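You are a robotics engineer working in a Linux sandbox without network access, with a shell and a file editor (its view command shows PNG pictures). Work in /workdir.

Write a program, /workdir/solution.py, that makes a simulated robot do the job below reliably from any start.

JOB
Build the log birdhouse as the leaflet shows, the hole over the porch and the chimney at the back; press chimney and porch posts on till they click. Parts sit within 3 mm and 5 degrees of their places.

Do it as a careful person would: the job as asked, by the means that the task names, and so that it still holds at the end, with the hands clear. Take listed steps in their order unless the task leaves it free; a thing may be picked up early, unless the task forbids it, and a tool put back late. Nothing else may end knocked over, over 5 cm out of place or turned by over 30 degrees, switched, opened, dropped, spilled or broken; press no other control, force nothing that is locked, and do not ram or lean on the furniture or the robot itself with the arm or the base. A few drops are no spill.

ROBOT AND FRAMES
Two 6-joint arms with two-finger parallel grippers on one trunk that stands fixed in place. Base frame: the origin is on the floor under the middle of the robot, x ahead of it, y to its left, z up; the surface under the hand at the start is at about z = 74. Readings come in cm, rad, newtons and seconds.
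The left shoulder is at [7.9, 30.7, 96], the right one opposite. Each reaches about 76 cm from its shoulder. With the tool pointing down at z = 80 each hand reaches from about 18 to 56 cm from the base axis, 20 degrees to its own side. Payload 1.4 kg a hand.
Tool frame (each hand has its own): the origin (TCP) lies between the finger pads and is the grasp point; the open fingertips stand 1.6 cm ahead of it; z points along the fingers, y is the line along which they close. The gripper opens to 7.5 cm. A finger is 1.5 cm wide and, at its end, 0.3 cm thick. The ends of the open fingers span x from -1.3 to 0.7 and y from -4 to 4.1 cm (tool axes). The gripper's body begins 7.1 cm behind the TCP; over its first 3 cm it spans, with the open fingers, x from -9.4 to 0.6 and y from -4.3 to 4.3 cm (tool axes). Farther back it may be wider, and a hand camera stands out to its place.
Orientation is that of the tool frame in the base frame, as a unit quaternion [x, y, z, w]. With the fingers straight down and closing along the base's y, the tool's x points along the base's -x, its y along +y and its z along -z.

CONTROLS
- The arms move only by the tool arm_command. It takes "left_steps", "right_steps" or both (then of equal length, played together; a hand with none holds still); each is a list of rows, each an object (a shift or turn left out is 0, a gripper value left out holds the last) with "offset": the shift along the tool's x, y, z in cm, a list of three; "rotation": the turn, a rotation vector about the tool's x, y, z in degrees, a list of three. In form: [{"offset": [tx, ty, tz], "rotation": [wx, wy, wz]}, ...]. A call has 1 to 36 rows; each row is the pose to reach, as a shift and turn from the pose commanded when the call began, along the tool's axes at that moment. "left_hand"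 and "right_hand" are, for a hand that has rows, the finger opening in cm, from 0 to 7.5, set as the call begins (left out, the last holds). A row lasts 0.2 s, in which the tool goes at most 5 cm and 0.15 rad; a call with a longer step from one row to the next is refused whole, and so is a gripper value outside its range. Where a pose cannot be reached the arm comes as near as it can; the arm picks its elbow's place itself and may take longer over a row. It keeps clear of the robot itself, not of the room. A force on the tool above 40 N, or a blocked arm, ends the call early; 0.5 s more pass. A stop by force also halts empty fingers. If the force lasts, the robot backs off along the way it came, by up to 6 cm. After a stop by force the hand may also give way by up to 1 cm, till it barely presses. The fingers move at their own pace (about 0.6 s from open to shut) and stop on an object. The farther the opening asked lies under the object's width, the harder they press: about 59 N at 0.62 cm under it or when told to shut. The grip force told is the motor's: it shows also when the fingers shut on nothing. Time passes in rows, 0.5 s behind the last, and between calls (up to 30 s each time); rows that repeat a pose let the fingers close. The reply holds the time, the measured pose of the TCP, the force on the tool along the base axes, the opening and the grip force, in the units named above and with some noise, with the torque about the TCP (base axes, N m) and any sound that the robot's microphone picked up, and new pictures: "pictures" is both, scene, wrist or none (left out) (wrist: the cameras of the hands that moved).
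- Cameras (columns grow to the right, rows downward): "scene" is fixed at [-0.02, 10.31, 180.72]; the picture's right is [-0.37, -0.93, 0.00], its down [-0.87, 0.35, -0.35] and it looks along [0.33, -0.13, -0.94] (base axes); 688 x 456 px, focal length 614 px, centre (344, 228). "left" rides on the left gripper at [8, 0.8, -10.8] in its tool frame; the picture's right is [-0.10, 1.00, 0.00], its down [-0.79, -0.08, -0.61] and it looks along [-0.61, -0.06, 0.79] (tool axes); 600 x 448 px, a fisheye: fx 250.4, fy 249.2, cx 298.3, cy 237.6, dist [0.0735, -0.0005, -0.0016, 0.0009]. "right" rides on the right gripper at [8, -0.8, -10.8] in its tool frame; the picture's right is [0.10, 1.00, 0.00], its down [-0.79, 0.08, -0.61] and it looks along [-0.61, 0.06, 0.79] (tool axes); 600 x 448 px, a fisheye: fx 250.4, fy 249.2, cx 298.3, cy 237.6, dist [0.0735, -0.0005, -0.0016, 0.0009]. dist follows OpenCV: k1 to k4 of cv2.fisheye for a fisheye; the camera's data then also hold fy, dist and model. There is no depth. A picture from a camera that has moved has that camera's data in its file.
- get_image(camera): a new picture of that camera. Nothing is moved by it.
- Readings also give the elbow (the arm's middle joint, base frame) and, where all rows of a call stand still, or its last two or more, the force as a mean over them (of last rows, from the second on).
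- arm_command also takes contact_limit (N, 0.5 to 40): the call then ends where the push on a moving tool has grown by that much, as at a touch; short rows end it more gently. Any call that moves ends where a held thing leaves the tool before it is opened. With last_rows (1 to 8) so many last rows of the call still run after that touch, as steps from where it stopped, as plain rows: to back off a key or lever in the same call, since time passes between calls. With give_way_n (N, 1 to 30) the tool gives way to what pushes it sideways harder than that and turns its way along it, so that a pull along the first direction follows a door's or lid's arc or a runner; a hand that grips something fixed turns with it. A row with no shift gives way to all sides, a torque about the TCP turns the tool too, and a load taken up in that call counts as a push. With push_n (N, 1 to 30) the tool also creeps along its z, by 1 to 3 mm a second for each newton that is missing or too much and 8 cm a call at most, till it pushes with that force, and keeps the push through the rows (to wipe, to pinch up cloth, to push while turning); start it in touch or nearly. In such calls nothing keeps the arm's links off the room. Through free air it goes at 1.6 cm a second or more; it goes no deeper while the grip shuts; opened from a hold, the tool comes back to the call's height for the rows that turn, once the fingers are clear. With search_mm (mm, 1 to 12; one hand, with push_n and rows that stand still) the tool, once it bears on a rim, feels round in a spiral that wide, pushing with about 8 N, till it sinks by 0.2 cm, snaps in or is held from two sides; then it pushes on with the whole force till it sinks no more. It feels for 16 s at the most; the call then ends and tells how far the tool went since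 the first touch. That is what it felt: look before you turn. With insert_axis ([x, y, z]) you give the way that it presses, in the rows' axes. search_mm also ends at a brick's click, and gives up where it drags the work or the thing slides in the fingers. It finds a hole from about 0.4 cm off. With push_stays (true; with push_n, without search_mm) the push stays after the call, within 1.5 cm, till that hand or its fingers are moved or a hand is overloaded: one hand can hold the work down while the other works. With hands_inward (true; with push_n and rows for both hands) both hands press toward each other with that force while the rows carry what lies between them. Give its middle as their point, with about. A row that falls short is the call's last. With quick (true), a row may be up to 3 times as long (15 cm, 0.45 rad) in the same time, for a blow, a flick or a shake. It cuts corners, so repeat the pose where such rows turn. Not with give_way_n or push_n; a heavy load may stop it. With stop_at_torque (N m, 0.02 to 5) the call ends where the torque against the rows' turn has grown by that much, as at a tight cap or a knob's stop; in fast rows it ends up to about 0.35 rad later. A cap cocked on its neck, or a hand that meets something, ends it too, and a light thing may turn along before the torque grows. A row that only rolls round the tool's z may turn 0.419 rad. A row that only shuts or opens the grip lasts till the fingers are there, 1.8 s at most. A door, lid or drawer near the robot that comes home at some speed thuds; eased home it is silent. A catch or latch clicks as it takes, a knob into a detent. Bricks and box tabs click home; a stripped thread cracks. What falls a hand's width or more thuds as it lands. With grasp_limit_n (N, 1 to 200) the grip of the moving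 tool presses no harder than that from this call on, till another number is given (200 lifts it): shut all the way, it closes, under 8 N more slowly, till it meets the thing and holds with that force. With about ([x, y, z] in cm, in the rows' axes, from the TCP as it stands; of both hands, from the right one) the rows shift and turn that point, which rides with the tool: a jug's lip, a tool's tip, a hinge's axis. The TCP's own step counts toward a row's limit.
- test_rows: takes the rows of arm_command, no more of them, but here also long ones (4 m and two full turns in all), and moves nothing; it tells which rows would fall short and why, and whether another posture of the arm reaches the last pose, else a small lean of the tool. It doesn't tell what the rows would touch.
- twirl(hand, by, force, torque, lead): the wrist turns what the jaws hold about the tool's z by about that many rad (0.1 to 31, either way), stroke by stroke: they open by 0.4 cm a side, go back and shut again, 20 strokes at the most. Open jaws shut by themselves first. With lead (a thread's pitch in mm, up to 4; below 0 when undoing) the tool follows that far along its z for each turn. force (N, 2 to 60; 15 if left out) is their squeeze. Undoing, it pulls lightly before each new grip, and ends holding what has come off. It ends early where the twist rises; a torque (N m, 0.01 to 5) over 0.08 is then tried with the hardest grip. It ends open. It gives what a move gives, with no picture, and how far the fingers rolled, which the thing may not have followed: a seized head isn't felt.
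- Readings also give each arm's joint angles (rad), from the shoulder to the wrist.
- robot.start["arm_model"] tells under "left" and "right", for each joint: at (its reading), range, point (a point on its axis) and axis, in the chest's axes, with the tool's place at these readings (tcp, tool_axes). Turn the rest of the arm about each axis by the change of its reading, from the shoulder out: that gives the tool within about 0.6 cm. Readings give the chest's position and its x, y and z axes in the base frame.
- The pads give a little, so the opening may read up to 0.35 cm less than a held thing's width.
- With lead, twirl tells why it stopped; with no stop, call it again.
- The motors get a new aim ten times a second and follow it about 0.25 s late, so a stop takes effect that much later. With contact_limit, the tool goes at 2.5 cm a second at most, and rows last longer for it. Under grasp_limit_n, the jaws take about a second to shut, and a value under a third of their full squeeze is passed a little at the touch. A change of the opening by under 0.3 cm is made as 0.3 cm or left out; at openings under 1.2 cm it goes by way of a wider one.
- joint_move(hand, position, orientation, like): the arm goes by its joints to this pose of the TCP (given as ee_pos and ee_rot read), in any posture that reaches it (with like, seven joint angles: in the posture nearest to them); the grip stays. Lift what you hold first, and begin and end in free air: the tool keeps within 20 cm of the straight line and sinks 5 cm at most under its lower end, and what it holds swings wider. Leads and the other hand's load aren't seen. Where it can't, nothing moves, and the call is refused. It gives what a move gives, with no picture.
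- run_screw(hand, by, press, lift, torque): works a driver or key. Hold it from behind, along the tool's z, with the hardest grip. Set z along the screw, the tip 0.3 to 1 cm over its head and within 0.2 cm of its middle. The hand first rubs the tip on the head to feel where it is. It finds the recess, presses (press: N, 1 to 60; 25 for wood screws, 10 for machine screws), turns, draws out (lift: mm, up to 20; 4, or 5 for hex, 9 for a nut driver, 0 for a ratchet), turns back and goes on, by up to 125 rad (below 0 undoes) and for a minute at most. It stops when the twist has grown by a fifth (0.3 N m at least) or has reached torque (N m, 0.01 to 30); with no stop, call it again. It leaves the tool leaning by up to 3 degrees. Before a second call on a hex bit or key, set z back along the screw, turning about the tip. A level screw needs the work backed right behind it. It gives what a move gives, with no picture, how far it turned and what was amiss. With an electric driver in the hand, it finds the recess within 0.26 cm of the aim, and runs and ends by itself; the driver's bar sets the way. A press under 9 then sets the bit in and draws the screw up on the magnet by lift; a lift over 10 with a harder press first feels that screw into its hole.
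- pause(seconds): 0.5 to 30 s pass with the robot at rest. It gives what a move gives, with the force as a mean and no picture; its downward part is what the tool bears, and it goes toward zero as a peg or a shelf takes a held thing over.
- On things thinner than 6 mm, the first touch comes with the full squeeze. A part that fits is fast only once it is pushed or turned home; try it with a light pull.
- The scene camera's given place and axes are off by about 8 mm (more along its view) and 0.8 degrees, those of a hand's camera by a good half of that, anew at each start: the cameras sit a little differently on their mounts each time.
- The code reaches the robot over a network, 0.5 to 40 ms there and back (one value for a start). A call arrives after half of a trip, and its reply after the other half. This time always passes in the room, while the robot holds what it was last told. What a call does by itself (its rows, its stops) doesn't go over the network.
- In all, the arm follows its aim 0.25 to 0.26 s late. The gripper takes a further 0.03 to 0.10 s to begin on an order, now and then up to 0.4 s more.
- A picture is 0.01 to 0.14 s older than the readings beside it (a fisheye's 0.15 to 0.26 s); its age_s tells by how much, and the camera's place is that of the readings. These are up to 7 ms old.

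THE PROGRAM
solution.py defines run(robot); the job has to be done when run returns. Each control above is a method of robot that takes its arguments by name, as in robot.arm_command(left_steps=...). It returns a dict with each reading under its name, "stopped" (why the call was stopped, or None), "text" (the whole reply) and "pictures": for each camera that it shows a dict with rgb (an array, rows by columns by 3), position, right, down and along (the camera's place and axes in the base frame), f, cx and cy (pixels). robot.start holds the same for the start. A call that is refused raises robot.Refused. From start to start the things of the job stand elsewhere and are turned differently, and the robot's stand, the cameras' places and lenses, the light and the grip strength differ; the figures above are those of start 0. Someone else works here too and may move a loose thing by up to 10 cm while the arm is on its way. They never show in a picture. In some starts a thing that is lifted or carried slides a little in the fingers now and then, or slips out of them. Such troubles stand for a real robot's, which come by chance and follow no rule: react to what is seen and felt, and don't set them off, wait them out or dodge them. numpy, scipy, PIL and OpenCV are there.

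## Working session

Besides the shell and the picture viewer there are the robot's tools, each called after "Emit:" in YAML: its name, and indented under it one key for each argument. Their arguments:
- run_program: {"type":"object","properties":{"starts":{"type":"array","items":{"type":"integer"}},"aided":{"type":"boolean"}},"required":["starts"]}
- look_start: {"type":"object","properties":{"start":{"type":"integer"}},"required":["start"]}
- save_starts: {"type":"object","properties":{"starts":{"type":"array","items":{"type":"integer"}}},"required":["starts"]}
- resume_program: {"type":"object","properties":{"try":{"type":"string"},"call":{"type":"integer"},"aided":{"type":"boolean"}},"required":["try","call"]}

Start 0 reads:
t: 0.0
left_ee_pos: [29.84, 40.14, 100.27]
left_ee_rot: [-0.001, 1.0, 0.004, -0.001]
left_ft_force: [0.1, 0.3, -0.3]
left_ft_torque: [-0.01, 0.01, -0.01]
left_width: 7.5
left_grasp_force: 0.0
left_joint angles: [-0.34, 0.106, 0.0, 1.623, 1.41, 1.58, -0.339]
left_elbow: [10.49, 31.59, 122.2]
right_ee_pos: [28.54, -27.24, 100.4]
right_ee_rot: [-0.001, 1.0, 0.002, 0.0]
right_ft_force: [-0.1, 0.5, -0.3]
right_ft_torque: [-0.01, 0.01, 0.01]
right_width: 7.5
right_grasp_force: 0.0
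right_joint angles: [0.099, -0.002, 0.0, 1.733, 1.412, 1.567, 0.098]
right_elbow: [7.91, -29.8, 122.39]
chest position: [-0.0, -0.0, 96.0]
chest axes: [[1.0, 0.0, 0.0], [0.0, 1.0, 0.0], [0.0, 0.0, 1.0]]
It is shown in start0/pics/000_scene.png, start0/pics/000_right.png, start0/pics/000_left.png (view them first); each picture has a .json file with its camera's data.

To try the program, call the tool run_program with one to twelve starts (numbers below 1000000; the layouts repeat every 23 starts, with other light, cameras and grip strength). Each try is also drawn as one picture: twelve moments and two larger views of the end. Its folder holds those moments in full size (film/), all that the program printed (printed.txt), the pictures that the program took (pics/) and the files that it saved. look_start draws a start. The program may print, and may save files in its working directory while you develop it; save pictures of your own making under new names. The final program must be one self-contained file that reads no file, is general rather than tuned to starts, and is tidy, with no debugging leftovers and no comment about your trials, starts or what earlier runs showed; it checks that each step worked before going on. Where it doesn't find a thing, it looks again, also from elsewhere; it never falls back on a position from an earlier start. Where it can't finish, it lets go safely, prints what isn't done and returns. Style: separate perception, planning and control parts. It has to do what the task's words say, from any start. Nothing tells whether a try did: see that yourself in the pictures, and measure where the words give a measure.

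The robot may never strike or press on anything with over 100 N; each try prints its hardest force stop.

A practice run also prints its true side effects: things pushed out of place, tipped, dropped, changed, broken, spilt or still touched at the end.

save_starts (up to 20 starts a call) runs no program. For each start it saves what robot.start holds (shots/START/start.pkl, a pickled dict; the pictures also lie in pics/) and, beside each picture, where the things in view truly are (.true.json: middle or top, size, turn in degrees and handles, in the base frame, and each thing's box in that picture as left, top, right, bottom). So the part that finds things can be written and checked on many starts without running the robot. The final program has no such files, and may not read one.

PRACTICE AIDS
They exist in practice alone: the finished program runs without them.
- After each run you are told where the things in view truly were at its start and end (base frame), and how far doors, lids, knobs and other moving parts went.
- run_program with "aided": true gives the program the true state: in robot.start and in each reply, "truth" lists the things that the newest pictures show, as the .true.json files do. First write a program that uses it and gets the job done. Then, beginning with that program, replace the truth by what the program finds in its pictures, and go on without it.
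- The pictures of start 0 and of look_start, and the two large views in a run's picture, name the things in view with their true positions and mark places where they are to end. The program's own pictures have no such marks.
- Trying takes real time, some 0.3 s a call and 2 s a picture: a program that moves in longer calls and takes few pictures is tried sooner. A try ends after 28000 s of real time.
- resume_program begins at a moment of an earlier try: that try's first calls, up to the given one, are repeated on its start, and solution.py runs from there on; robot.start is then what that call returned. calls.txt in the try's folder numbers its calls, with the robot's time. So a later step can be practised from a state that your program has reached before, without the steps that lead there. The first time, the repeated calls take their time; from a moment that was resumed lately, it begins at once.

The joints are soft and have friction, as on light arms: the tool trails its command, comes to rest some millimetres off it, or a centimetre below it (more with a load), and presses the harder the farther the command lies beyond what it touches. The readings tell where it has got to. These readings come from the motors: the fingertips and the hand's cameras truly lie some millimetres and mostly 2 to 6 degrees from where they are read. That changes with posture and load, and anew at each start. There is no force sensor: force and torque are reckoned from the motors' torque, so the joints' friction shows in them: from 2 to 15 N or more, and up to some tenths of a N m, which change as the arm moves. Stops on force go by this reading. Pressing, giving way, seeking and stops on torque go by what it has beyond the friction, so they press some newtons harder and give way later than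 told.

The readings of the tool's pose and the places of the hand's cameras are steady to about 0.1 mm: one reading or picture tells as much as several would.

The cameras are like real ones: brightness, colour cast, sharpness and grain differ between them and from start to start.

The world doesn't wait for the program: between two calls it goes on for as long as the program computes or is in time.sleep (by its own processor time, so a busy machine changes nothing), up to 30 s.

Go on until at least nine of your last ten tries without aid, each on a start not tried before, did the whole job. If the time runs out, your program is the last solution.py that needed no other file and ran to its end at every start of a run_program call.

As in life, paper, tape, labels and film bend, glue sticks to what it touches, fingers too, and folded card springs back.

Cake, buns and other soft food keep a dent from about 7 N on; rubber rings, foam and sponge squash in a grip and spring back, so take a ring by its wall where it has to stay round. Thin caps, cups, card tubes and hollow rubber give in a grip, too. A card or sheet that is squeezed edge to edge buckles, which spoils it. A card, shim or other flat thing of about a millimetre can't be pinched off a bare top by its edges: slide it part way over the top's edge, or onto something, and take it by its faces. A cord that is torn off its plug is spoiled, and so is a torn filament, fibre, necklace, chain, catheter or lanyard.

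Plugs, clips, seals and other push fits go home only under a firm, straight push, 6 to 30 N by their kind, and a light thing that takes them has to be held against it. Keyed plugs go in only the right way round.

```bash
cd /workdir; ls -laR . | head -50; cat start0/pics/*.json; nproc; free -g; python3 -c "import cv2, numpy, scipy; print(cv2.__version__, numpy.__version__, scipy.__version__)"; pip list 2>/dev/null
```

```text
.:
total 16
drwxr-xr-x  4 agent agent 4096 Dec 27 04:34 .
drwxr-xr-x 22 root  root  4096 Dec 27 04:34 ..
drwxr-xr-x  2 agent agent 4096 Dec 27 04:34 pics
drwxr-xr-x  3 agent agent 4096 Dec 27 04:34 start0

./pics:
total 8
drwxr-xr-x 2 agent agent 4096 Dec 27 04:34 .
drwxr-xr-x 4 agent agent 4096 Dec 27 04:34 ..

./start0:
total 12
drwxr-xr-x 3 agent agent 4096 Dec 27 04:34 .
drwxr-xr-x 4 agent agent 4096 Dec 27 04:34 ..
drwxr-xr-x 2 agent agent 4096 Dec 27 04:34 pics

./start0/pics:
total 1344
drwxr-xr-x 2 agent agent   4096 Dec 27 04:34 .
drwxr-xr-x 3 agent agent   4096 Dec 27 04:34 ..
-rw-r--r-- 1 agent agent    274 Jan  1  1970 000_left.json
-rw-r--r-- 1 agent agent 414030 Jan  1  1970 000_left.png
-rw-r--r-- 1 agent agent    272 Jan  1  1970 000_right.json
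-rw-r--r-- 1 agent agent 408664 Jan  1  1970 000_right.png
-rw-r--r-- 1 agent agent    194 Jan  1  1970 000_scene.json
-rw-r--r-- 1 agent agent 526193 Jan  1  1970 000_scene.png
{"position": [21.82, 40.88, 111.12], "right": [0.0963, 0.9953, 0.0073], "down": [0.7878, -0.0806, 0.6107], "along": [0.6083, -0.0531, -0.7919], "f": 250.4, "cx": 298.3, "cy": 237.6, "fy": 249.2, "dist": [0.0735, -0.0005, -0.0016, 0.0009], "model": "fisheye", "age_s": 0.195}{"position": [20.57, -28.18, 111.23], "right": [-0.0998, 0.995, 0.0029], "down": [0.7871, 0.0772, 0.612], "along": [0.6087, 0.0634, -0.7909], "f": 250.4, "cx": 298.3, "cy": 237.6, "fy": 249.2, "dist": [0.0735, -0.0005, -0.0016, 0.0009], "model": "fisheye", "age_s": 0.188}{"position": [-0.02, 10.31, 180.72], "right": [-0.374, -0.9274, 0.0], "down": [-0.8678, 0.35, -0.3527], "along": [0.3271, -0.1319, -0.9357], "f": 614.5, "cx": 344.0, "cy": 228.0, "age_s": 0.083}2
               total        used        free      shared  buff/cache   available
Mem:               3           0           3           0           0           3
Swap:              0           0           0
4.12.0 2.3.5 1.16.1
```

View /workdir/start0/pics/000_scene.png

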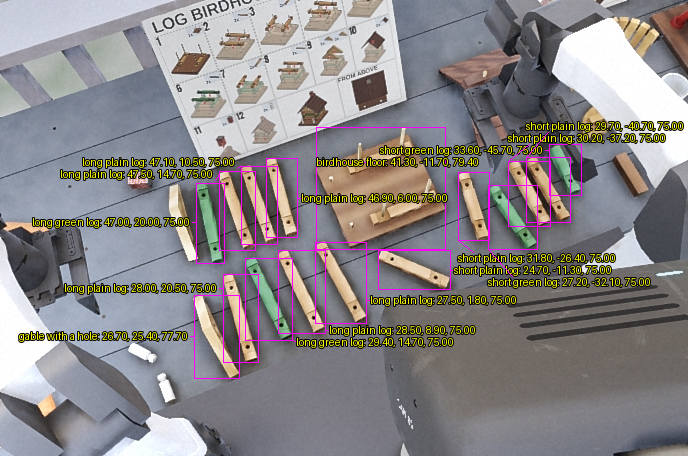

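View /workdir/start0/pics/000_right.png

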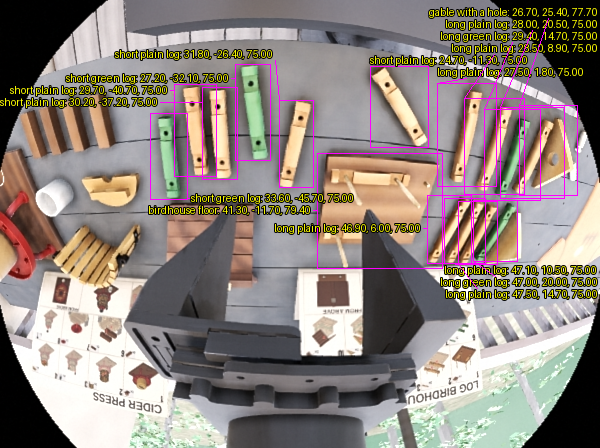

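View /workdir/start0/pics/000_left.png

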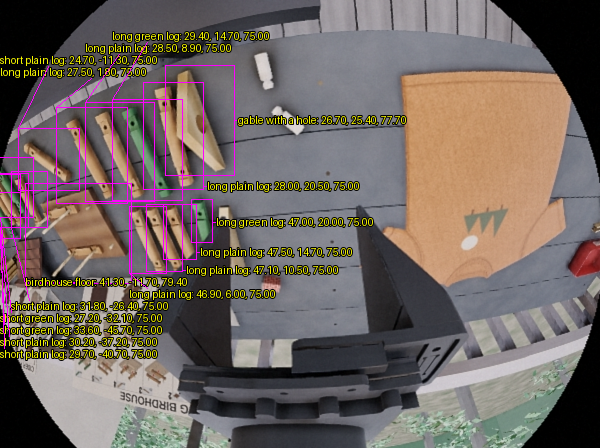

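Emit:
save_starts:
  starts: [0,1,2,3,4,5,6,7,8,9,10,11,12,13,14,15,16,17,18,19]

```text
shots/0: start.pkl, pics/000_scene.true.json, pics/000_right.true.json, pics/000_left.true.json
shots/1: start.pkl, pics/000_scene.true.json, pics/000_right.true.json, pics/000_left.true.json
shots/2: start.pkl, pics/000_scene.true.json, pics/000_right.true.json, pics/000_left.true.json
shots/3: start.pkl, pics/000_scene.true.json, pics/000_right.true.json, pics/000_left.true.json
shots/4: start.pkl, pics/000_scene.true.json, pics/000_right.true.json, pics/000_left.true.json
shots/5: start.pkl, pics/000_scene.true.json, pics/000_right.true.json, pics/000_left.true.json
shots/6: start.pkl, pics/000_scene.true.json, pics/000_right.true.json, pics/000_left.true.json
shots/7: start.pkl, pics/000_scene.true.json, pics/000_right.true.json, pics/000_left.true.json
shots/8: start.pkl, pics/000_scene.true.json, pics/000_right.true.json, pics/000_left.true.json
shots/9: start.pkl, pics/000_scene.true.json, pics/000_right.true.json, pics/000_left.true.json
shots/10: start.pkl, pics/000_scene.true.json, pics/000_right.true.json, pics/000_left.true.json
shots/11: start.pkl, pics/000_scene.true.json, pics/000_right.true.json, pics/000_left.true.json
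shots/12: start.pkl, pics/000_scene.true.json, pics/000_right.true.json, pics/000_left.true.json
shots/13: start.pkl, pics/000_scene.true.json, pics/000_right.true.json, pics/000_left.true.json
shots/14: start.pkl, pics/000_scene.true.json, pics/000_right.true.json, pics/000_left.true.json
shots/15: start.pkl, pics/000_scene.true.json, pics/000_right.true.json, pics/000_left.true.json
shots/16: start.pkl, pics/000_scene.true.json, pics/000_right.true.json, pics/000_left.true.json
shots/17: start.pkl, pics/000_scene.true.json, pics/000_right.true.json, pics/000_left.true.json
shots/18: start.pkl, pics/000_scene.true.json, pics/000_right.true.json, pics/000_left.true.json
shots/19: start.pkl, pics/000_scene.true.json, pics/000_right.true.json, pics/000_left.true.json
```

```bash
cd /workdir; ls -R shots/0; cat shots/0/pics/000_scene.true.json; echo; python3 -c "
import pickle
s=pickle.load(open('shots/0/start.pkl','rb'))
for k,v in s.items():
    if k=='pictures':
        for c,p in v.items(): print(c,{a:(b.shape if hasattr(b,'shape') else b) for a,b in p.items()})
    else: print(k,repr(v))
"
```

```text
shots/0:
pics
start.pkl

shots/0/pics:
000_left.json
000_left.png
000_left.true.json
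000_right.json
000_right.png
000_right.true.json
000_scene.json
000_scene.png
000_scene.true.json
{"time_s": 0.0, "things": [{"name": "birdhouse floor", "centre": [41.3, -11.7, 79.4], "size": [17.0, 19.2, 10.8], "yaw": -179.0, "tilt": 0, "foot_top_z": [74.0, 84.8], "box": [316, 127, 445, 249]}, {"name": "long plain log", "centre": [27.5, 1.8, 75.0], "size": [15.6, 2.0, 2.0], "yaw": 7.0, "tilt": 0, "foot_top_z": [74.0, 76.0], "box": [315, 242, 366, 323]}, {"name": "long plain log", "centre": [46.9, 6.0, 75.0], "size": [15.6, 2.0, 2.0], "yaw": -5.0, "tilt": 0, "foot_top_z": [74.0, 76.0], "box": [266, 158, 297, 237]}, {"name": "short plain log", "centre": [24.7, -11.3, 75.0], "size": [13.0, 2.0, 2.0], "yaw": -136.0, "tilt": 0, "foot_top_z": [74.0, 76.0], "box": [378, 250, 450, 289]}, {"name": "short plain log", "centre": [31.8, -26.4, 75.0], "size": [13.0, 2.0, 2.0], "yaw": -9.0, "tilt": 0, "foot_top_z": [74.0, 76.0], "box": [458, 172, 489, 240]}, {"name": "long plain log", "centre": [28.5, 8.9, 75.0], "size": [15.6, 2.0, 2.0], "yaw": 5.0, "tilt": 0, "foot_top_z": [74.0, 76.0], "box": [278, 250, 325, 333]}, {"name": "long plain log", "centre": [47.1, 10.5, 75.0], "size": [15.6, 2.0, 2.0], "yaw": -1.0, "tilt": 0, "foot_top_z": [74.0, 76.0], "box": [241, 166, 277, 244]}, {"name": "short green log", "centre": [27.2, -32.1, 75.0], "size": [13.0, 2.0, 2.0], "yaw": 7.0, "tilt": 0, "foot_top_z": [74.0, 76.0], "box": [488, 185, 537, 249]}, {"name": "short green log", "centre": [33.6, -45.7, 75.0], "size": [13.0, 2.0, 2.0], "yaw": -5.0, "tilt": 0, "foot_top_z": [74.0, 76.0], "box": [549, 144, 581, 195]}, {"name": "long green log", "centre": [29.4, 14.7, 75.0], "size": [15.6, 2.0, 2.0], "yaw": 6.0, "tilt": 0, "foot_top_z": [74.0, 76.0], "box": [245, 258, 292, 340]}, {"name": "long green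 log", "centre": [47.0, 20.0, 75.0], "size": [15.6, 2.0, 2.0], "yaw": -6.0, "tilt": 0, "foot_top_z": [74.0, 76.0], "box": [196, 183, 224, 263]}, {"name": "short plain log", "centre": [30.2, -37.2, 75.0], "size": [13.0, 2.0, 2.0], "yaw": 0.0, "tilt": 0, "foot_top_z": [74.0, 76.0], "box": [508, 161, 550, 226]}, {"name": "short plain log", "centre": [29.7, -40.7, 75.0], "size": [13.0, 2.0, 2.0], "yaw": 1.0, "tilt": 0, "foot_top_z": [74.0, 76.0], "box": [526, 157, 570, 222]}, {"name": "long plain log", "centre": [28.0, 20.5, 75.0], "size": [15.6, 2.0, 2.0], "yaw": -3.0, "tilt": 0, "foot_top_z": [74.0, 76.0], "box": [223, 274, 258, 362]}, {"name": "long plain log", "centre": [47.5, 14.7, 75.0], "size": [15.6, 2.0, 2.0], "yaw": -1.0, "tilt": 0, "foot_top_z": [74.0, 76.0], "box": [219, 171, 255, 250]}, {"name": "gable with a hole", "centre": [26.7, 25.4, 77.7], "size": [15.6, 1.6, 7.3], "yaw": 7.0, "tilt": 0, "foot_top_z": [74.0, 81.3], "box": [194, 295, 239, 378]}]}
stopped None
text 't: 0.0\nleft_ee_pos: [29.84, 40.14, 100.27]\nleft_ee_rot: [-0.001, 1.0, 0.004, -0.001]\nleft_ft_force: [0.1, 0.3, -0.3]\nleft_ft_torque: [-0.01, 0.01, -0.01]\nleft_width: 7.5\nleft_grasp_force: 0.0\nleft_joint angles: [-0.34, 0.106, 0.0, 1.623, 1.41, 1.58, -0.339]\nleft_elbow: [10.49, 31.59, 122.2]\nright_ee_pos: [28.54, -27.24, 100.4]\nright_ee_rot: [-0.001, 1.0, 0.002, 0.0]\nright_ft_force: [-0.1, 0.5, -0.3]\nright_ft_torque: [-0.01, 0.01, 0.01]\nright_width: 7.5\nright_grasp_force: 0.0\nright_joint angles: [0.099, -0.002, 0.0, 1.733, 1.412, 1.567, 0.098]\nright_elbow: [7.91, -29.8, 122.39]\nchest position: [-0.0, -0.0, 96.0]\nchest axes: [[1.0, 0.0, 0.0], [0.0, 1.0, 0.0], [0.0, 0.0, 1.0]]'
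t 0.0
left_ee_pos [29.84, 40.14, 100.27]
left_ee_rot [-0.001, 1.0, 0.004, -0.001]
left_ft_force [0.1, 0.3, -0.3]
left_ft_torque [-0.01, 0.01, -0.01]
left_width 7.5
left_grasp_force 0.0
left_joint angles [-0.34, 0.106, 0.0, 1.623, 1.41, 1.58, -0.339]
left_elbow [10.49, 31.59, 122.2]
right_ee_pos [28.54, -27.24, 100.4]
right_ee_rot [-0.001, 1.0, 0.002, 0.0]
right_ft_force [-0.1, 0.5, -0.3]
right_ft_torque [-0.01, 0.01, 0.01]
right_width 7.5
right_grasp_force 0.0
right_joint angles [0.099, -0.002, 0.0, 1.733, 1.412, 1.567, 0.098]
right_elbow [7.91, -29.8, 122.39]
chest position [-0.0, -0.0, 96.0]
chest axes [[1.0, 0.0, 0.0], [0.0, 1.0, 0.0], [0.0, 0.0, 1.0]]
scene {'position': (3,), 'right': (3,), 'down': (3,), 'along': (3,), 'f': 614.5, 'cx': 344.0, 'cy': 228.0, 'age_s': 0.083, 'rgb': (456, 688, 3)}
right {'position': (3,), 'right': (3,), 'down': (3,), 'along': (3,), 'f': 250.4, 'cx': 298.3, 'cy': 237.6, 'fy': 249.2, 'dist': (4,), 'model': 'fisheye', 'age_s': 0.188, 'rgb': (448, 600, 3)}
left {'position': (3,), 'right': (3,), 'down': (3,), 'along': (3,), 'f': 250.4, 'cx': 298.3, 'cy': 237.6, 'fy': 249.2, 'dist': (4,), 'model': 'fisheye', 'age_s': 0.195, 'rgb': (448, 600, 3)}
arm_model {'left': {'at': [-0.33982, 0.10681, 0.0, 1.62298, 1.4104, 1.579, -0.33859], 'range': [[-2.58309, 3.01942], [-1.53589, 2.05949], [0.0, 0.0], [0.03491, 3.05433], [-1.53589, 1.53589], [0.03491, 3.10669], [-2.05949, 2.05949]], 'point': [[6.0, 30.0, -4.09], [7.89, 30.66, 0.0], [7.89, 30.66, 0.0], [10.54, 31.6, 26.25], [34.24, 39.98, 28.29], [37.98, 41.3, 20.9], [34.25, 40.01, 17.36]], 'axis': [[0.0, 0.0, -1.0], [-0.3332, 0.9428, 0.0], [0.0, 0.0, 0.0], [-0.3332, 0.9428, 0.0], [-0.3332, 0.9428, 0.0], [0.9428, 0.3332, 0.0014], [0.0014, -0.0082, 1.0]], 'slides': [False, False, False, False, False, False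, False], 'tcp': [29.83, 40.12, 4.27], 'tool_axes': [[-1.0, -0.0012, 0.0014], [-0.0012, 1.0, 0.0082], [-0.0014, 0.0082, -1.0]]}, 'right': {'at': [0.09931, -0.00244, 0.0, 1.73241, 1.4118, 1.56713, 0.09704], 'range': [[-2.58309, 3.01942], [-1.53589, 2.05949], [0.0, 0.0], [0.03491, 3.05433], [-1.53589, 1.53589], [0.03491, 3.10669], [-2.05949, 2.05949]], 'point': [[6.0, -30.0, -4.09], [7.99, -29.8, 0.0], [7.99, -29.8, 0.0], [7.93, -29.81, 26.4], [32.94, -27.31, 28.44], [36.87, -26.92, 21.04], [32.94, -27.3, 17.51]], 'axis': [[0.0, 0.0, 1.0], [-0.0992, 0.9951, 0.0], [0.0, 0.0, 0.0], [-0.0992, 0.9951, 0.0], [-0.0992, 0.9951, 0.0], [-0.9951, -0.0992, 0.0002], [-0.0005, 0.0037, -1.0]], 'slides': [False, False, False, False, False, False, False], 'tcp': [28.53, -27.26, 4.41], 'tool_axes': [[-1.0, -0.0023, 0.0005], [-0.0023, 1.0, 0.0037], [-0.0005, 0.0037, -1.0]]}}
```

Emit:
save_starts:
  starts: [20,21,22]

```text
shots/20: start.pkl, pics/000_scene.true.json, pics/000_right.true.json, pics/000_left.true.json
shots/21: start.pkl, pics/000_scene.true.json, pics/000_right.true.json, pics/000_left.true.json
shots/22: start.pkl, pics/000_scene.true.json, pics/000_right.true.json, pics/000_left.true.json
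```

```bash
cd /workdir; mkdir -p dev; cat > dev/mont.py <<'E'
import sys, cv2, numpy as np
def mont(files,out,cols=2,scale=1.0):
    ims=[cv2.imread(f) for f in files]
    h=max(i.shape[0] for i in ims); w=max(i.shape[1] for i in ims)
    rows=(len(ims)+cols-1)//cols
    M=np.zeros((rows*h,cols*w,3),np.uint8)
    for k,i in enumerate(ims):
        i=i.copy(); cv2.putText(i,files[k].replace('pics/','')[-30:],(3,14),0,0.5,(0,0,255),1)
        M[k//cols*h:k//cols*h+i.shape[0],k%cols*w:k%cols*w+i.shape[1]]=i
    if scale!=1: M=cv2.resize(M,None,fx=scale,fy=scale,interpolation=cv2.INTER_AREA if scale<1 else cv2.INTER_CUBIC)
    cv2.imwrite(out,M)
if __name__=='__main__':
    mont(sys.argv[4:],sys.argv[1],int(sys.argv[2]),float(sys.argv[3]))
E
python3 dev/mont.py /tmp/m1.png 3 1 shots/{0,1,2,3,4,5,6,7,8}/pics/000_scene.png
python3 -c "
import cv2
i=cv2.imread('shots/0/pics/000_scene.png')
cv2.imwrite('/tmp/l.png',cv2.resize(i[0:180,130:420],None,fx=5,fy=5,interpolation=cv2.INTER_CUBIC))
"
```

```text
(no output)
```

View /tmp/m1.png

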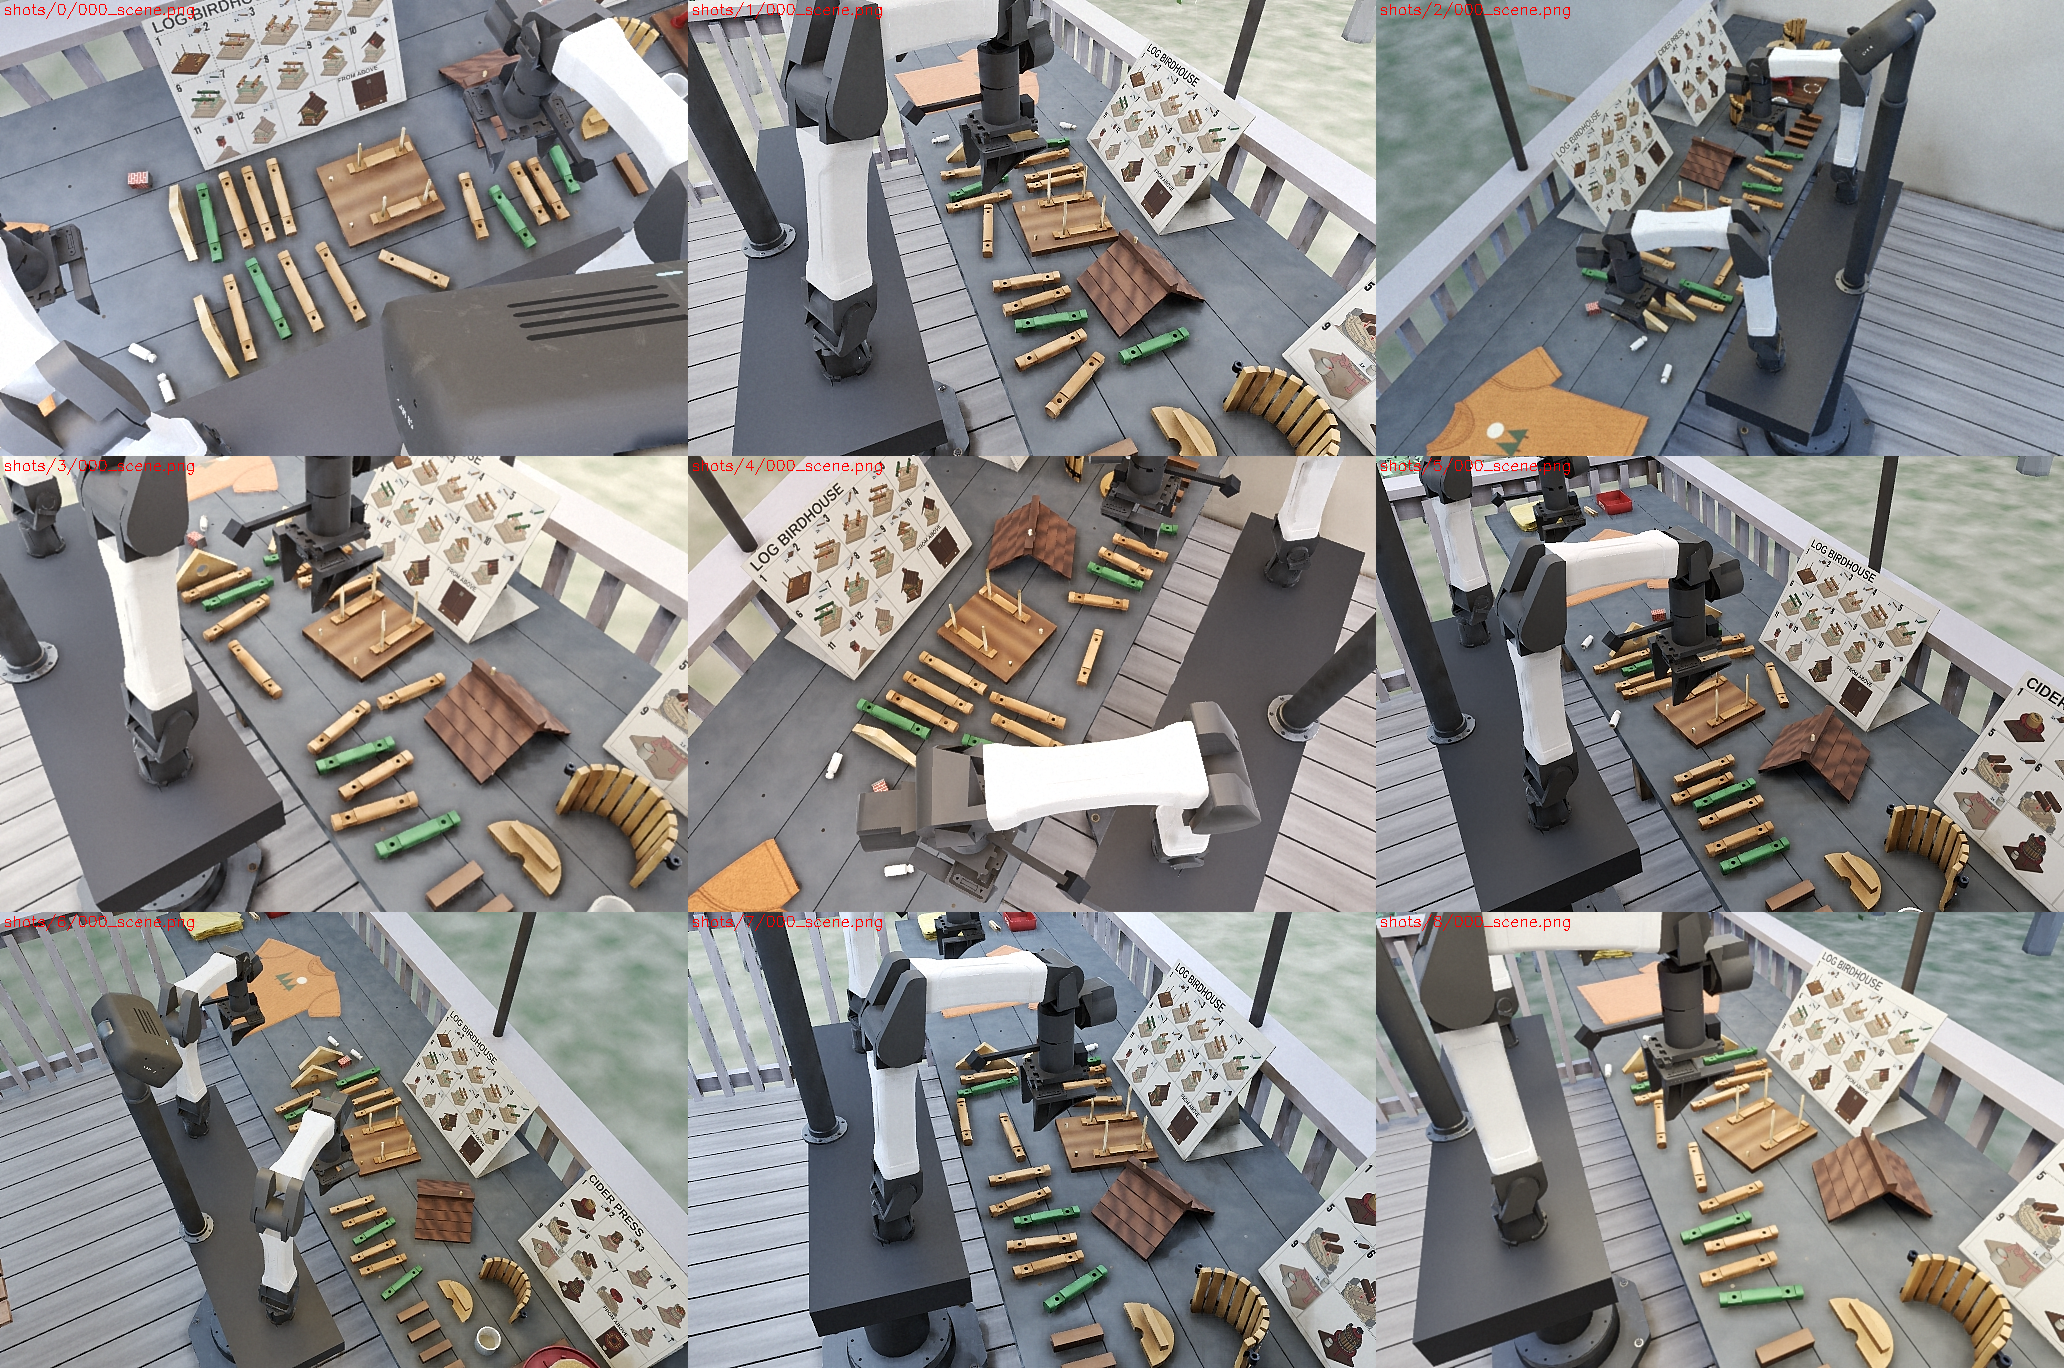

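View /tmp/l.png

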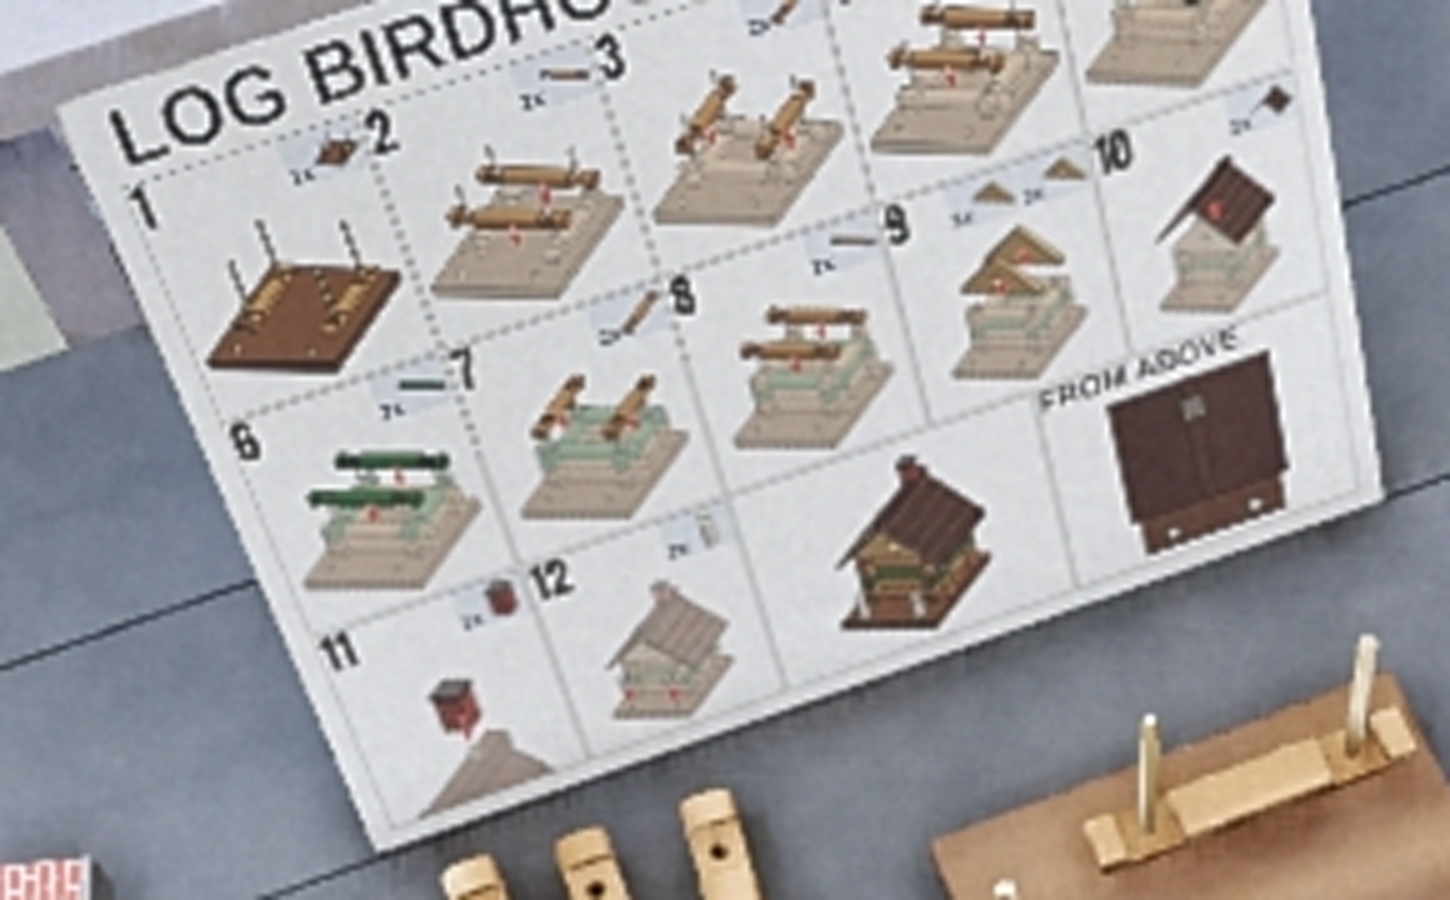

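```bash
cd /workdir; python3 - <<'E'
import json,pickle,numpy as np
for s in range(23):
    T={}
    for c in ['scene','left','right']:
        for t in json.load(open(f'shots/{s}/pics/000_{c}.true.json'))['things']:
            T[(t['name'],tuple(t.get('centre',t.get('top',[0]))))]=t
    st=pickle.load(open(f'shots/{s}/start.pkl','rb'))
    f=[t for k,t in T.items() if 'floor' in k[0]]
    print(s,len(T),'L',st['left_ee_pos'],'R',st['right_ee_pos'],'chest',st['chest position'],[(t['centre'],t['yaw']) for t in f], sorted(set(k[0] for k in T if 'log' not in k[0] and 'floor' not in k[0])))
    if s in(0,1):
        for k,t in T.items(): print('   ',{a:b for a,b in t.items() if a!='box'})
E
```

```text
0 16 L [29.84, 40.14, 100.27] R [28.54, -27.24, 100.4] chest [-0.0, -0.0, 96.0] [([41.3, -11.7, 79.4], -179.0)] ['gable with a hole']
    {'name': 'birdhouse floor', 'centre': [41.3, -11.7, 79.4], 'size': [17.0, 19.2, 10.8], 'yaw': -179.0, 'tilt': 0, 'foot_top_z': [74.0, 84.8]}
    {'name': 'long plain log', 'centre': [27.5, 1.8, 75.0], 'size': [15.6, 2.0, 2.0], 'yaw': 7.0, 'tilt': 0, 'foot_top_z': [74.0, 76.0]}
    {'name': 'long plain log', 'centre': [46.9, 6.0, 75.0], 'size': [15.6, 2.0, 2.0], 'yaw': -5.0, 'tilt': 0, 'foot_top_z': [74.0, 76.0]}
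    {'name': 'short plain log', 'centre': [24.7, -11.3, 75.0], 'size': [13.0, 2.0, 2.0], 'yaw': -136.0, 'tilt': 0, 'foot_top_z': [74.0, 76.0]}
    {'name': 'short plain log', 'centre': [31.8, -26.4, 75.0], 'size': [13.0, 2.0, 2.0], 'yaw': -9.0, 'tilt': 0, 'foot_top_z': [74.0, 76.0]}
    {'name': 'long plain log', 'centre': [28.5, 8.9, 75.0], 'size': [15.6, 2.0, 2.0], 'yaw': 5.0, 'tilt': 0, 'foot_top_z': [74.0, 76.0]}
    {'name': 'long plain log', 'centre': [47.1, 10.5, 75.0], 'size': [15.6, 2.0, 2.0], 'yaw': -1.0, 'tilt': 0, 'foot_top_z': [74.0, 76.0]}
    {'name': 'short green log', 'centre': [27.2, -32.1, 75.0], 'size': [13.0, 2.0, 2.0], 'yaw': 7.0, 'tilt': 0, 'foot_top_z': [74.0, 76.0]}
    {'name': 'short green log', 'centre': [33.6, -45.7, 75.0], 'size': [13.0, 2.0, 2.0], 'yaw': -5.0, 'tilt': 0, 'foot_top_z': [74.0, 76.0]}
    {'name': 'long green log', 'centre': [29.4, 14.7, 75.0], 'size': [15.6, 2.0, 2.0], 'yaw': 6.0, 'tilt': 0, 'foot_top_z': [74.0, 76.0]}
    {'name': 'long green log', 'centre': [47.0, 20.0, 75.0], 'size': [15.6, 2.0, 2.0], 'yaw': -6.0, 'tilt': 0, 'foot_top_z': [74.0, 76.0]}
    {'name': 'short plain log', 'centre': [30.2, -37.2, 75.0], 'size': [13.0, 2.0, 2.0], 'yaw': 0.0, 'tilt': 0, 'foot_top_z': [74.0, 76.0]}
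    {'name': 'short plain log', 'centre': [29.7, -40.7, 75.0], 'size': [13.0, 2.0, 2.0], 'yaw': 1.0, 'tilt': 0, 'foot_top_z': [74.0, 76.0]}
    {'name': 'long plain log', 'centre': [28.0, 20.5, 75.0], 'size': [15.6, 2.0, 2.0], 'yaw': -3.0, 'tilt': 0, 'foot_top_z': [74.0, 76.0]}
    {'name': 'long plain log', 'centre': [47.5, 14.7, 75.0], 'size': [15.6, 2.0, 2.0], 'yaw': -1.0, 'tilt': 0, 'foot_top_z': [74.0, 76.0]}
    {'name': 'gable with a hole', 'centre': [26.7, 25.4, 77.7], 'size': [15.6, 1.6, 7.3], 'yaw': 7.0, 'tilt': 0, 'foot_top_z': [74.0, 81.3]}
1 16 L [27.19, 44.48, 100.06] R [30.84, -12.77, 100.29] chest [0.01, -0.02, 95.99] [([52.0, -2.3, 79.4], -96.0)] ['gable with a hole']
    {'name': 'birdhouse floor', 'centre': [52.0, -2.3, 79.4], 'size': [17.0, 19.2, 10.8], 'yaw': -96.0, 'tilt': 0, 'foot_top_z': [74.0, 84.8]}
    {'name': 'long plain log', 'centre': [35.5, 0.8, 75.0], 'size': [15.6, 2.0, 2.0], 'yaw': -108.0, 'tilt': 0, 'foot_top_z': [74.0, 76.0]}
    {'name': 'long plain log', 'centre': [56.8, 11.8, 75.0], 'size': [15.6, 2.0, 2.0], 'yaw': 0.0, 'tilt': 0, 'foot_top_z': [74.0, 76.0]}
    {'name': 'short plain log', 'centre': [37.8, -16.3, 75.0], 'size': [13.0, 2.0, 2.0], 'yaw': -10.0, 'tilt': 0, 'foot_top_z': [74.0, 76.0]}
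    {'name': 'short plain log', 'centre': [38.0, -21.5, 75.0], 'size': [13.0, 2.0, 2.0], 'yaw': 0.0, 'tilt': 0, 'foot_top_z': [74.0, 76.0]}
    {'name': 'long plain log', 'centre': [36.7, 11.1, 75.0], 'size': [15.6, 2.0, 2.0], 'yaw': 1.0, 'tilt': 0, 'foot_top_z': [74.0, 76.0]}
    {'name': 'long plain log', 'centre': [57.5, 15.5, 75.0], 'size': [15.6, 2.0, 2.0], 'yaw': 0.0, 'tilt': 0, 'foot_top_z': [74.0, 76.0]}
    {'name': 'short green log', 'centre': [38.5, -26.7, 75.0], 'size': [13.0, 2.0, 2.0], 'yaw': -11.0, 'tilt': 0, 'foot_top_z': [74.0, 76.0]}
    {'name': 'short green log', 'centre': [52.8, -37.9, 75.0], 'size': [13.0, 2.0, 2.0], 'yaw': 2.0, 'tilt': 0, 'foot_top_z': [74.0, 76.0]}
    {'name': 'long green log', 'centre': [38.2, 16.6, 75.0], 'size': [15.6, 2.0, 2.0], 'yaw': 12.0, 'tilt': 0, 'foot_top_z': [74.0, 76.0]}
    {'name': 'long green log', 'centre': [59.7, 29.3, 75.0], 'size': [15.6, 2.0, 2.0], 'yaw': -8.0, 'tilt': 0, 'foot_top_z': [74.0, 76.0]}
    {'name': 'short plain log', 'centre': [36.3, -32.2, 75.0], 'size': [13.0, 2.0, 2.0], 'yaw': 7.0, 'tilt': 0, 'foot_top_z': [74.0, 76.0]}
    {'name': 'short plain log', 'centre': [37.4, -39.5, 75.0], 'size': [13.0, 2.0, 2.0], 'yaw': 28.0, 'tilt': 0, 'foot_top_z': [74.0, 76.0]}
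    {'name': 'long plain log', 'centre': [38.4, 23.7, 75.0], 'size': [15.6, 2.0, 2.0], 'yaw': -6.0, 'tilt': 0, 'foot_top_z': [74.0, 76.0]}
    {'name': 'long plain log', 'centre': [57.1, 22.8, 75.0], 'size': [15.6, 2.0, 2.0], 'yaw': 1.0, 'tilt': 0, 'foot_top_z': [74.0, 76.0]}
    {'name': 'gable with a hole', 'centre': [41.7, 31.2, 77.7], 'size': [15.6, 1.6, 7.3], 'yaw': -4.0, 'tilt': 0, 'foot_top_z': [74.0, 81.3]}
2 16 L [30.17, 38.93, 100.18] R [27.61, -28.32, 100.3] chest [-0.0, -0.01, 95.99] [([46.9, -12.0, 79.4], -89.0)] ['gable with a hole']
3 16 L [30.11, 39.06, 100.04] R [31.68, -23.56, 100.33] chest [-0.01, 0.0, 95.99] [([50.9, -14.1, 79.4], -82.0)] ['gable with a hole']
4 16 L [26.24, 45.75, 102.62] R [29.49, -15.72, 100.41] chest [0.01, -0.0, 96.0] [([53.6, 2.3, 79.4], -101.0)] ['gable with a hole']
5 16 L [28.9, 41.67, 100.23] R [30.34, -25.2, 100.32] chest [0.0, 0.0, 96.01] [([47.5, -7.0, 79.4], -81.0)] ['gable with a hole']
6 16 L [24.55, 48.08, 100.25] R [25.78, -9.11, 100.32] chest [-0.01, -0.02, 96.0] [([54.1, 7.4, 79.4], -100.0)] ['gable with a hole']
7 16 L [28.08, 43.15, 100.15] R [31.89, -23.23, 100.43] chest [0.01, -0.01, 96.0] [([53.5, -5.8, 79.4], -95.0)] ['gable with a hole']
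8 16 L [29.51, 41.02, 100.13] R [29.75, -25.95, 100.3] chest [0.0, -0.01, 96.01] [([54.2, -11.4, 79.4], -74.0)] ['gable with a hole']
9 16 L [28.38, 42.97, 100.28] R [29.8, -14.99, 100.44] chest [-0.01, 0.0, 96.02] [([49.5, -8.2, 79.4], -91.0)] ['gable with a hole']
10 16 L [27.93, 43.4, 100.18] R [29.43, -15.64, 100.44] chest [0.0, 0.01, 96.0] [([51.7, -5.4, 79.4], 2.0)] ['gable with a hole']
11 16 L [27.65, 43.87, 100.25] R [29.84, -14.92, 100.4] chest [0.01, 0.0, 96.0] [([56.0, -6.2, 79.4], 8.0)] ['gable with a hole']
12 16 L [27.71, 43.52, 100.17] R [30.46, -13.61, 100.36] chest [-0.01, 0.01, 96.01] [([48.2, -4.0, 79.4], -85.0)] ['gable with a hole']
13 16 L [29.86, 39.72, 100.39] R [30.53, -25.12, 100.41] chest [-0.02, -0.01, 96.0] [([56.0, -12.5, 79.4], 99.0)] ['gable with a hole']
14 16 L [30.19, 14.47, 100.31] R [30.59, -13.54, 100.3] chest [0.02, -0.0, 96.01] [([48.3, -1.2, 79.4], -90.0)] ['gable with a hole']
15 16 L [26.35, 46.07, 100.36] R [31.21, -12.03, 100.42] chest [0.02, 0.02, 96.01] [([55.0, 2.8, 79.4], -90.0)] ['gable with a hole']
16 16 L [29.28, 40.82, 100.15] R [30.71, -24.77, 100.4] chest [-0.01, -0.02, 95.99] [([60.0, -14.0, 79.4], -76.0)] ['gable with a hole']
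17 16 L [27.97, 43.46, 100.35] R [32.25, -22.79, 100.43] chest [-0.01, 0.0, 96.01] [([48.5, -6.3, 79.4], -87.0)] ['gable with a hole']
18 16 L [30.35, 38.82, 100.37] R [28.73, -27.1, 100.41] chest [0.02, -0.01, 95.98] [([54.3, -13.2, 79.4], -9.0)] ['gable with a hole']
19 16 L [26.56, 45.24, 100.15] R [29.24, -16.16, 100.47] chest [-0.01, 0.01, 95.99] [([53.5, -3.0, 79.4], 12.0)] ['gable with a hole']
20 16 L [27.27, 44.39, 100.22] R [30.28, -14.2, 100.35] chest [0.01, -0.0, 95.98] [([48.8, -3.9, 79.4], -89.0)] ['gable with a hole']
21 16 L [27.81, 43.69, 100.25] R [29.51, -15.8, 100.41] chest [0.0, 0.01, 95.99] [([55.2, -2.8, 79.4], -101.0)] ['gable with a hole']
22 16 L [28.78, 42.26, 100.17] R [28.97, -16.59, 100.33] chest [-0.0, 0.01, 95.99] [([48.9, -6.6, 79.4], -88.0)] ['gable with a hole']
```

Emit:
look_start:
  start: 1

```text
t: 0.0
left_ee_pos: [27.19, 44.48, 100.06]
left_ee_rot: [-0.001, 1.0, 0.004, 0.001]
left_ft_force: [-0.1, 0.1, 0.1]
left_ft_torque: [-0.01, -0.01, 0.0]
left_width: 7.5
left_grasp_force: 0.1
left_joint angles: [-0.511, 0.08, 0.0, 1.66, 1.396, 1.578, -0.51]
left_elbow: [9.6, 32.0, 122.31]
right_ee_pos: [30.84, -12.77, 100.29]
right_ee_rot: [-0.001, 1.0, 0.002, 0.001]
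right_ft_force: [-0.3, -0.1, -0.2]
right_ft_torque: [0.01, -0.02, 0.02]
right_width: 7.5
right_grasp_force: 0.1
right_joint angles: [0.531, 0.262, 0.0, 1.436, 1.44, 1.567, 0.529]
right_elbow: [13.59, -25.5, 121.49]
chest position: [0.01, -0.02, 95.99]
chest axes: [[1.0, 0.0, 0.0], [0.0, 1.0, 0.0], [0.0, 0.0, 1.0]]
pictures: runs/003_start1/pics/000_scene.png, runs/003_start1/pics/000_right.png, runs/003_start1/pics/000_left.png
```

```bash
cd /workdir; python3 dev/mont.py /tmp/m1.png 2 1.4 runs/003_start1/pics/000_{scene,right,left}.png; python3 dev/mont.py /tmp/m2.png 3 1 shots/{9,10,11,13,14,16,18,19,21}/pics/000_scene.png; ls -R runs
```

```text
runs:
003_start1

runs/003_start1:
pics

runs/003_start1/pics:
000_left.json
000_left.png
000_right.json
000_right.png
000_scene.json
000_scene.png
```

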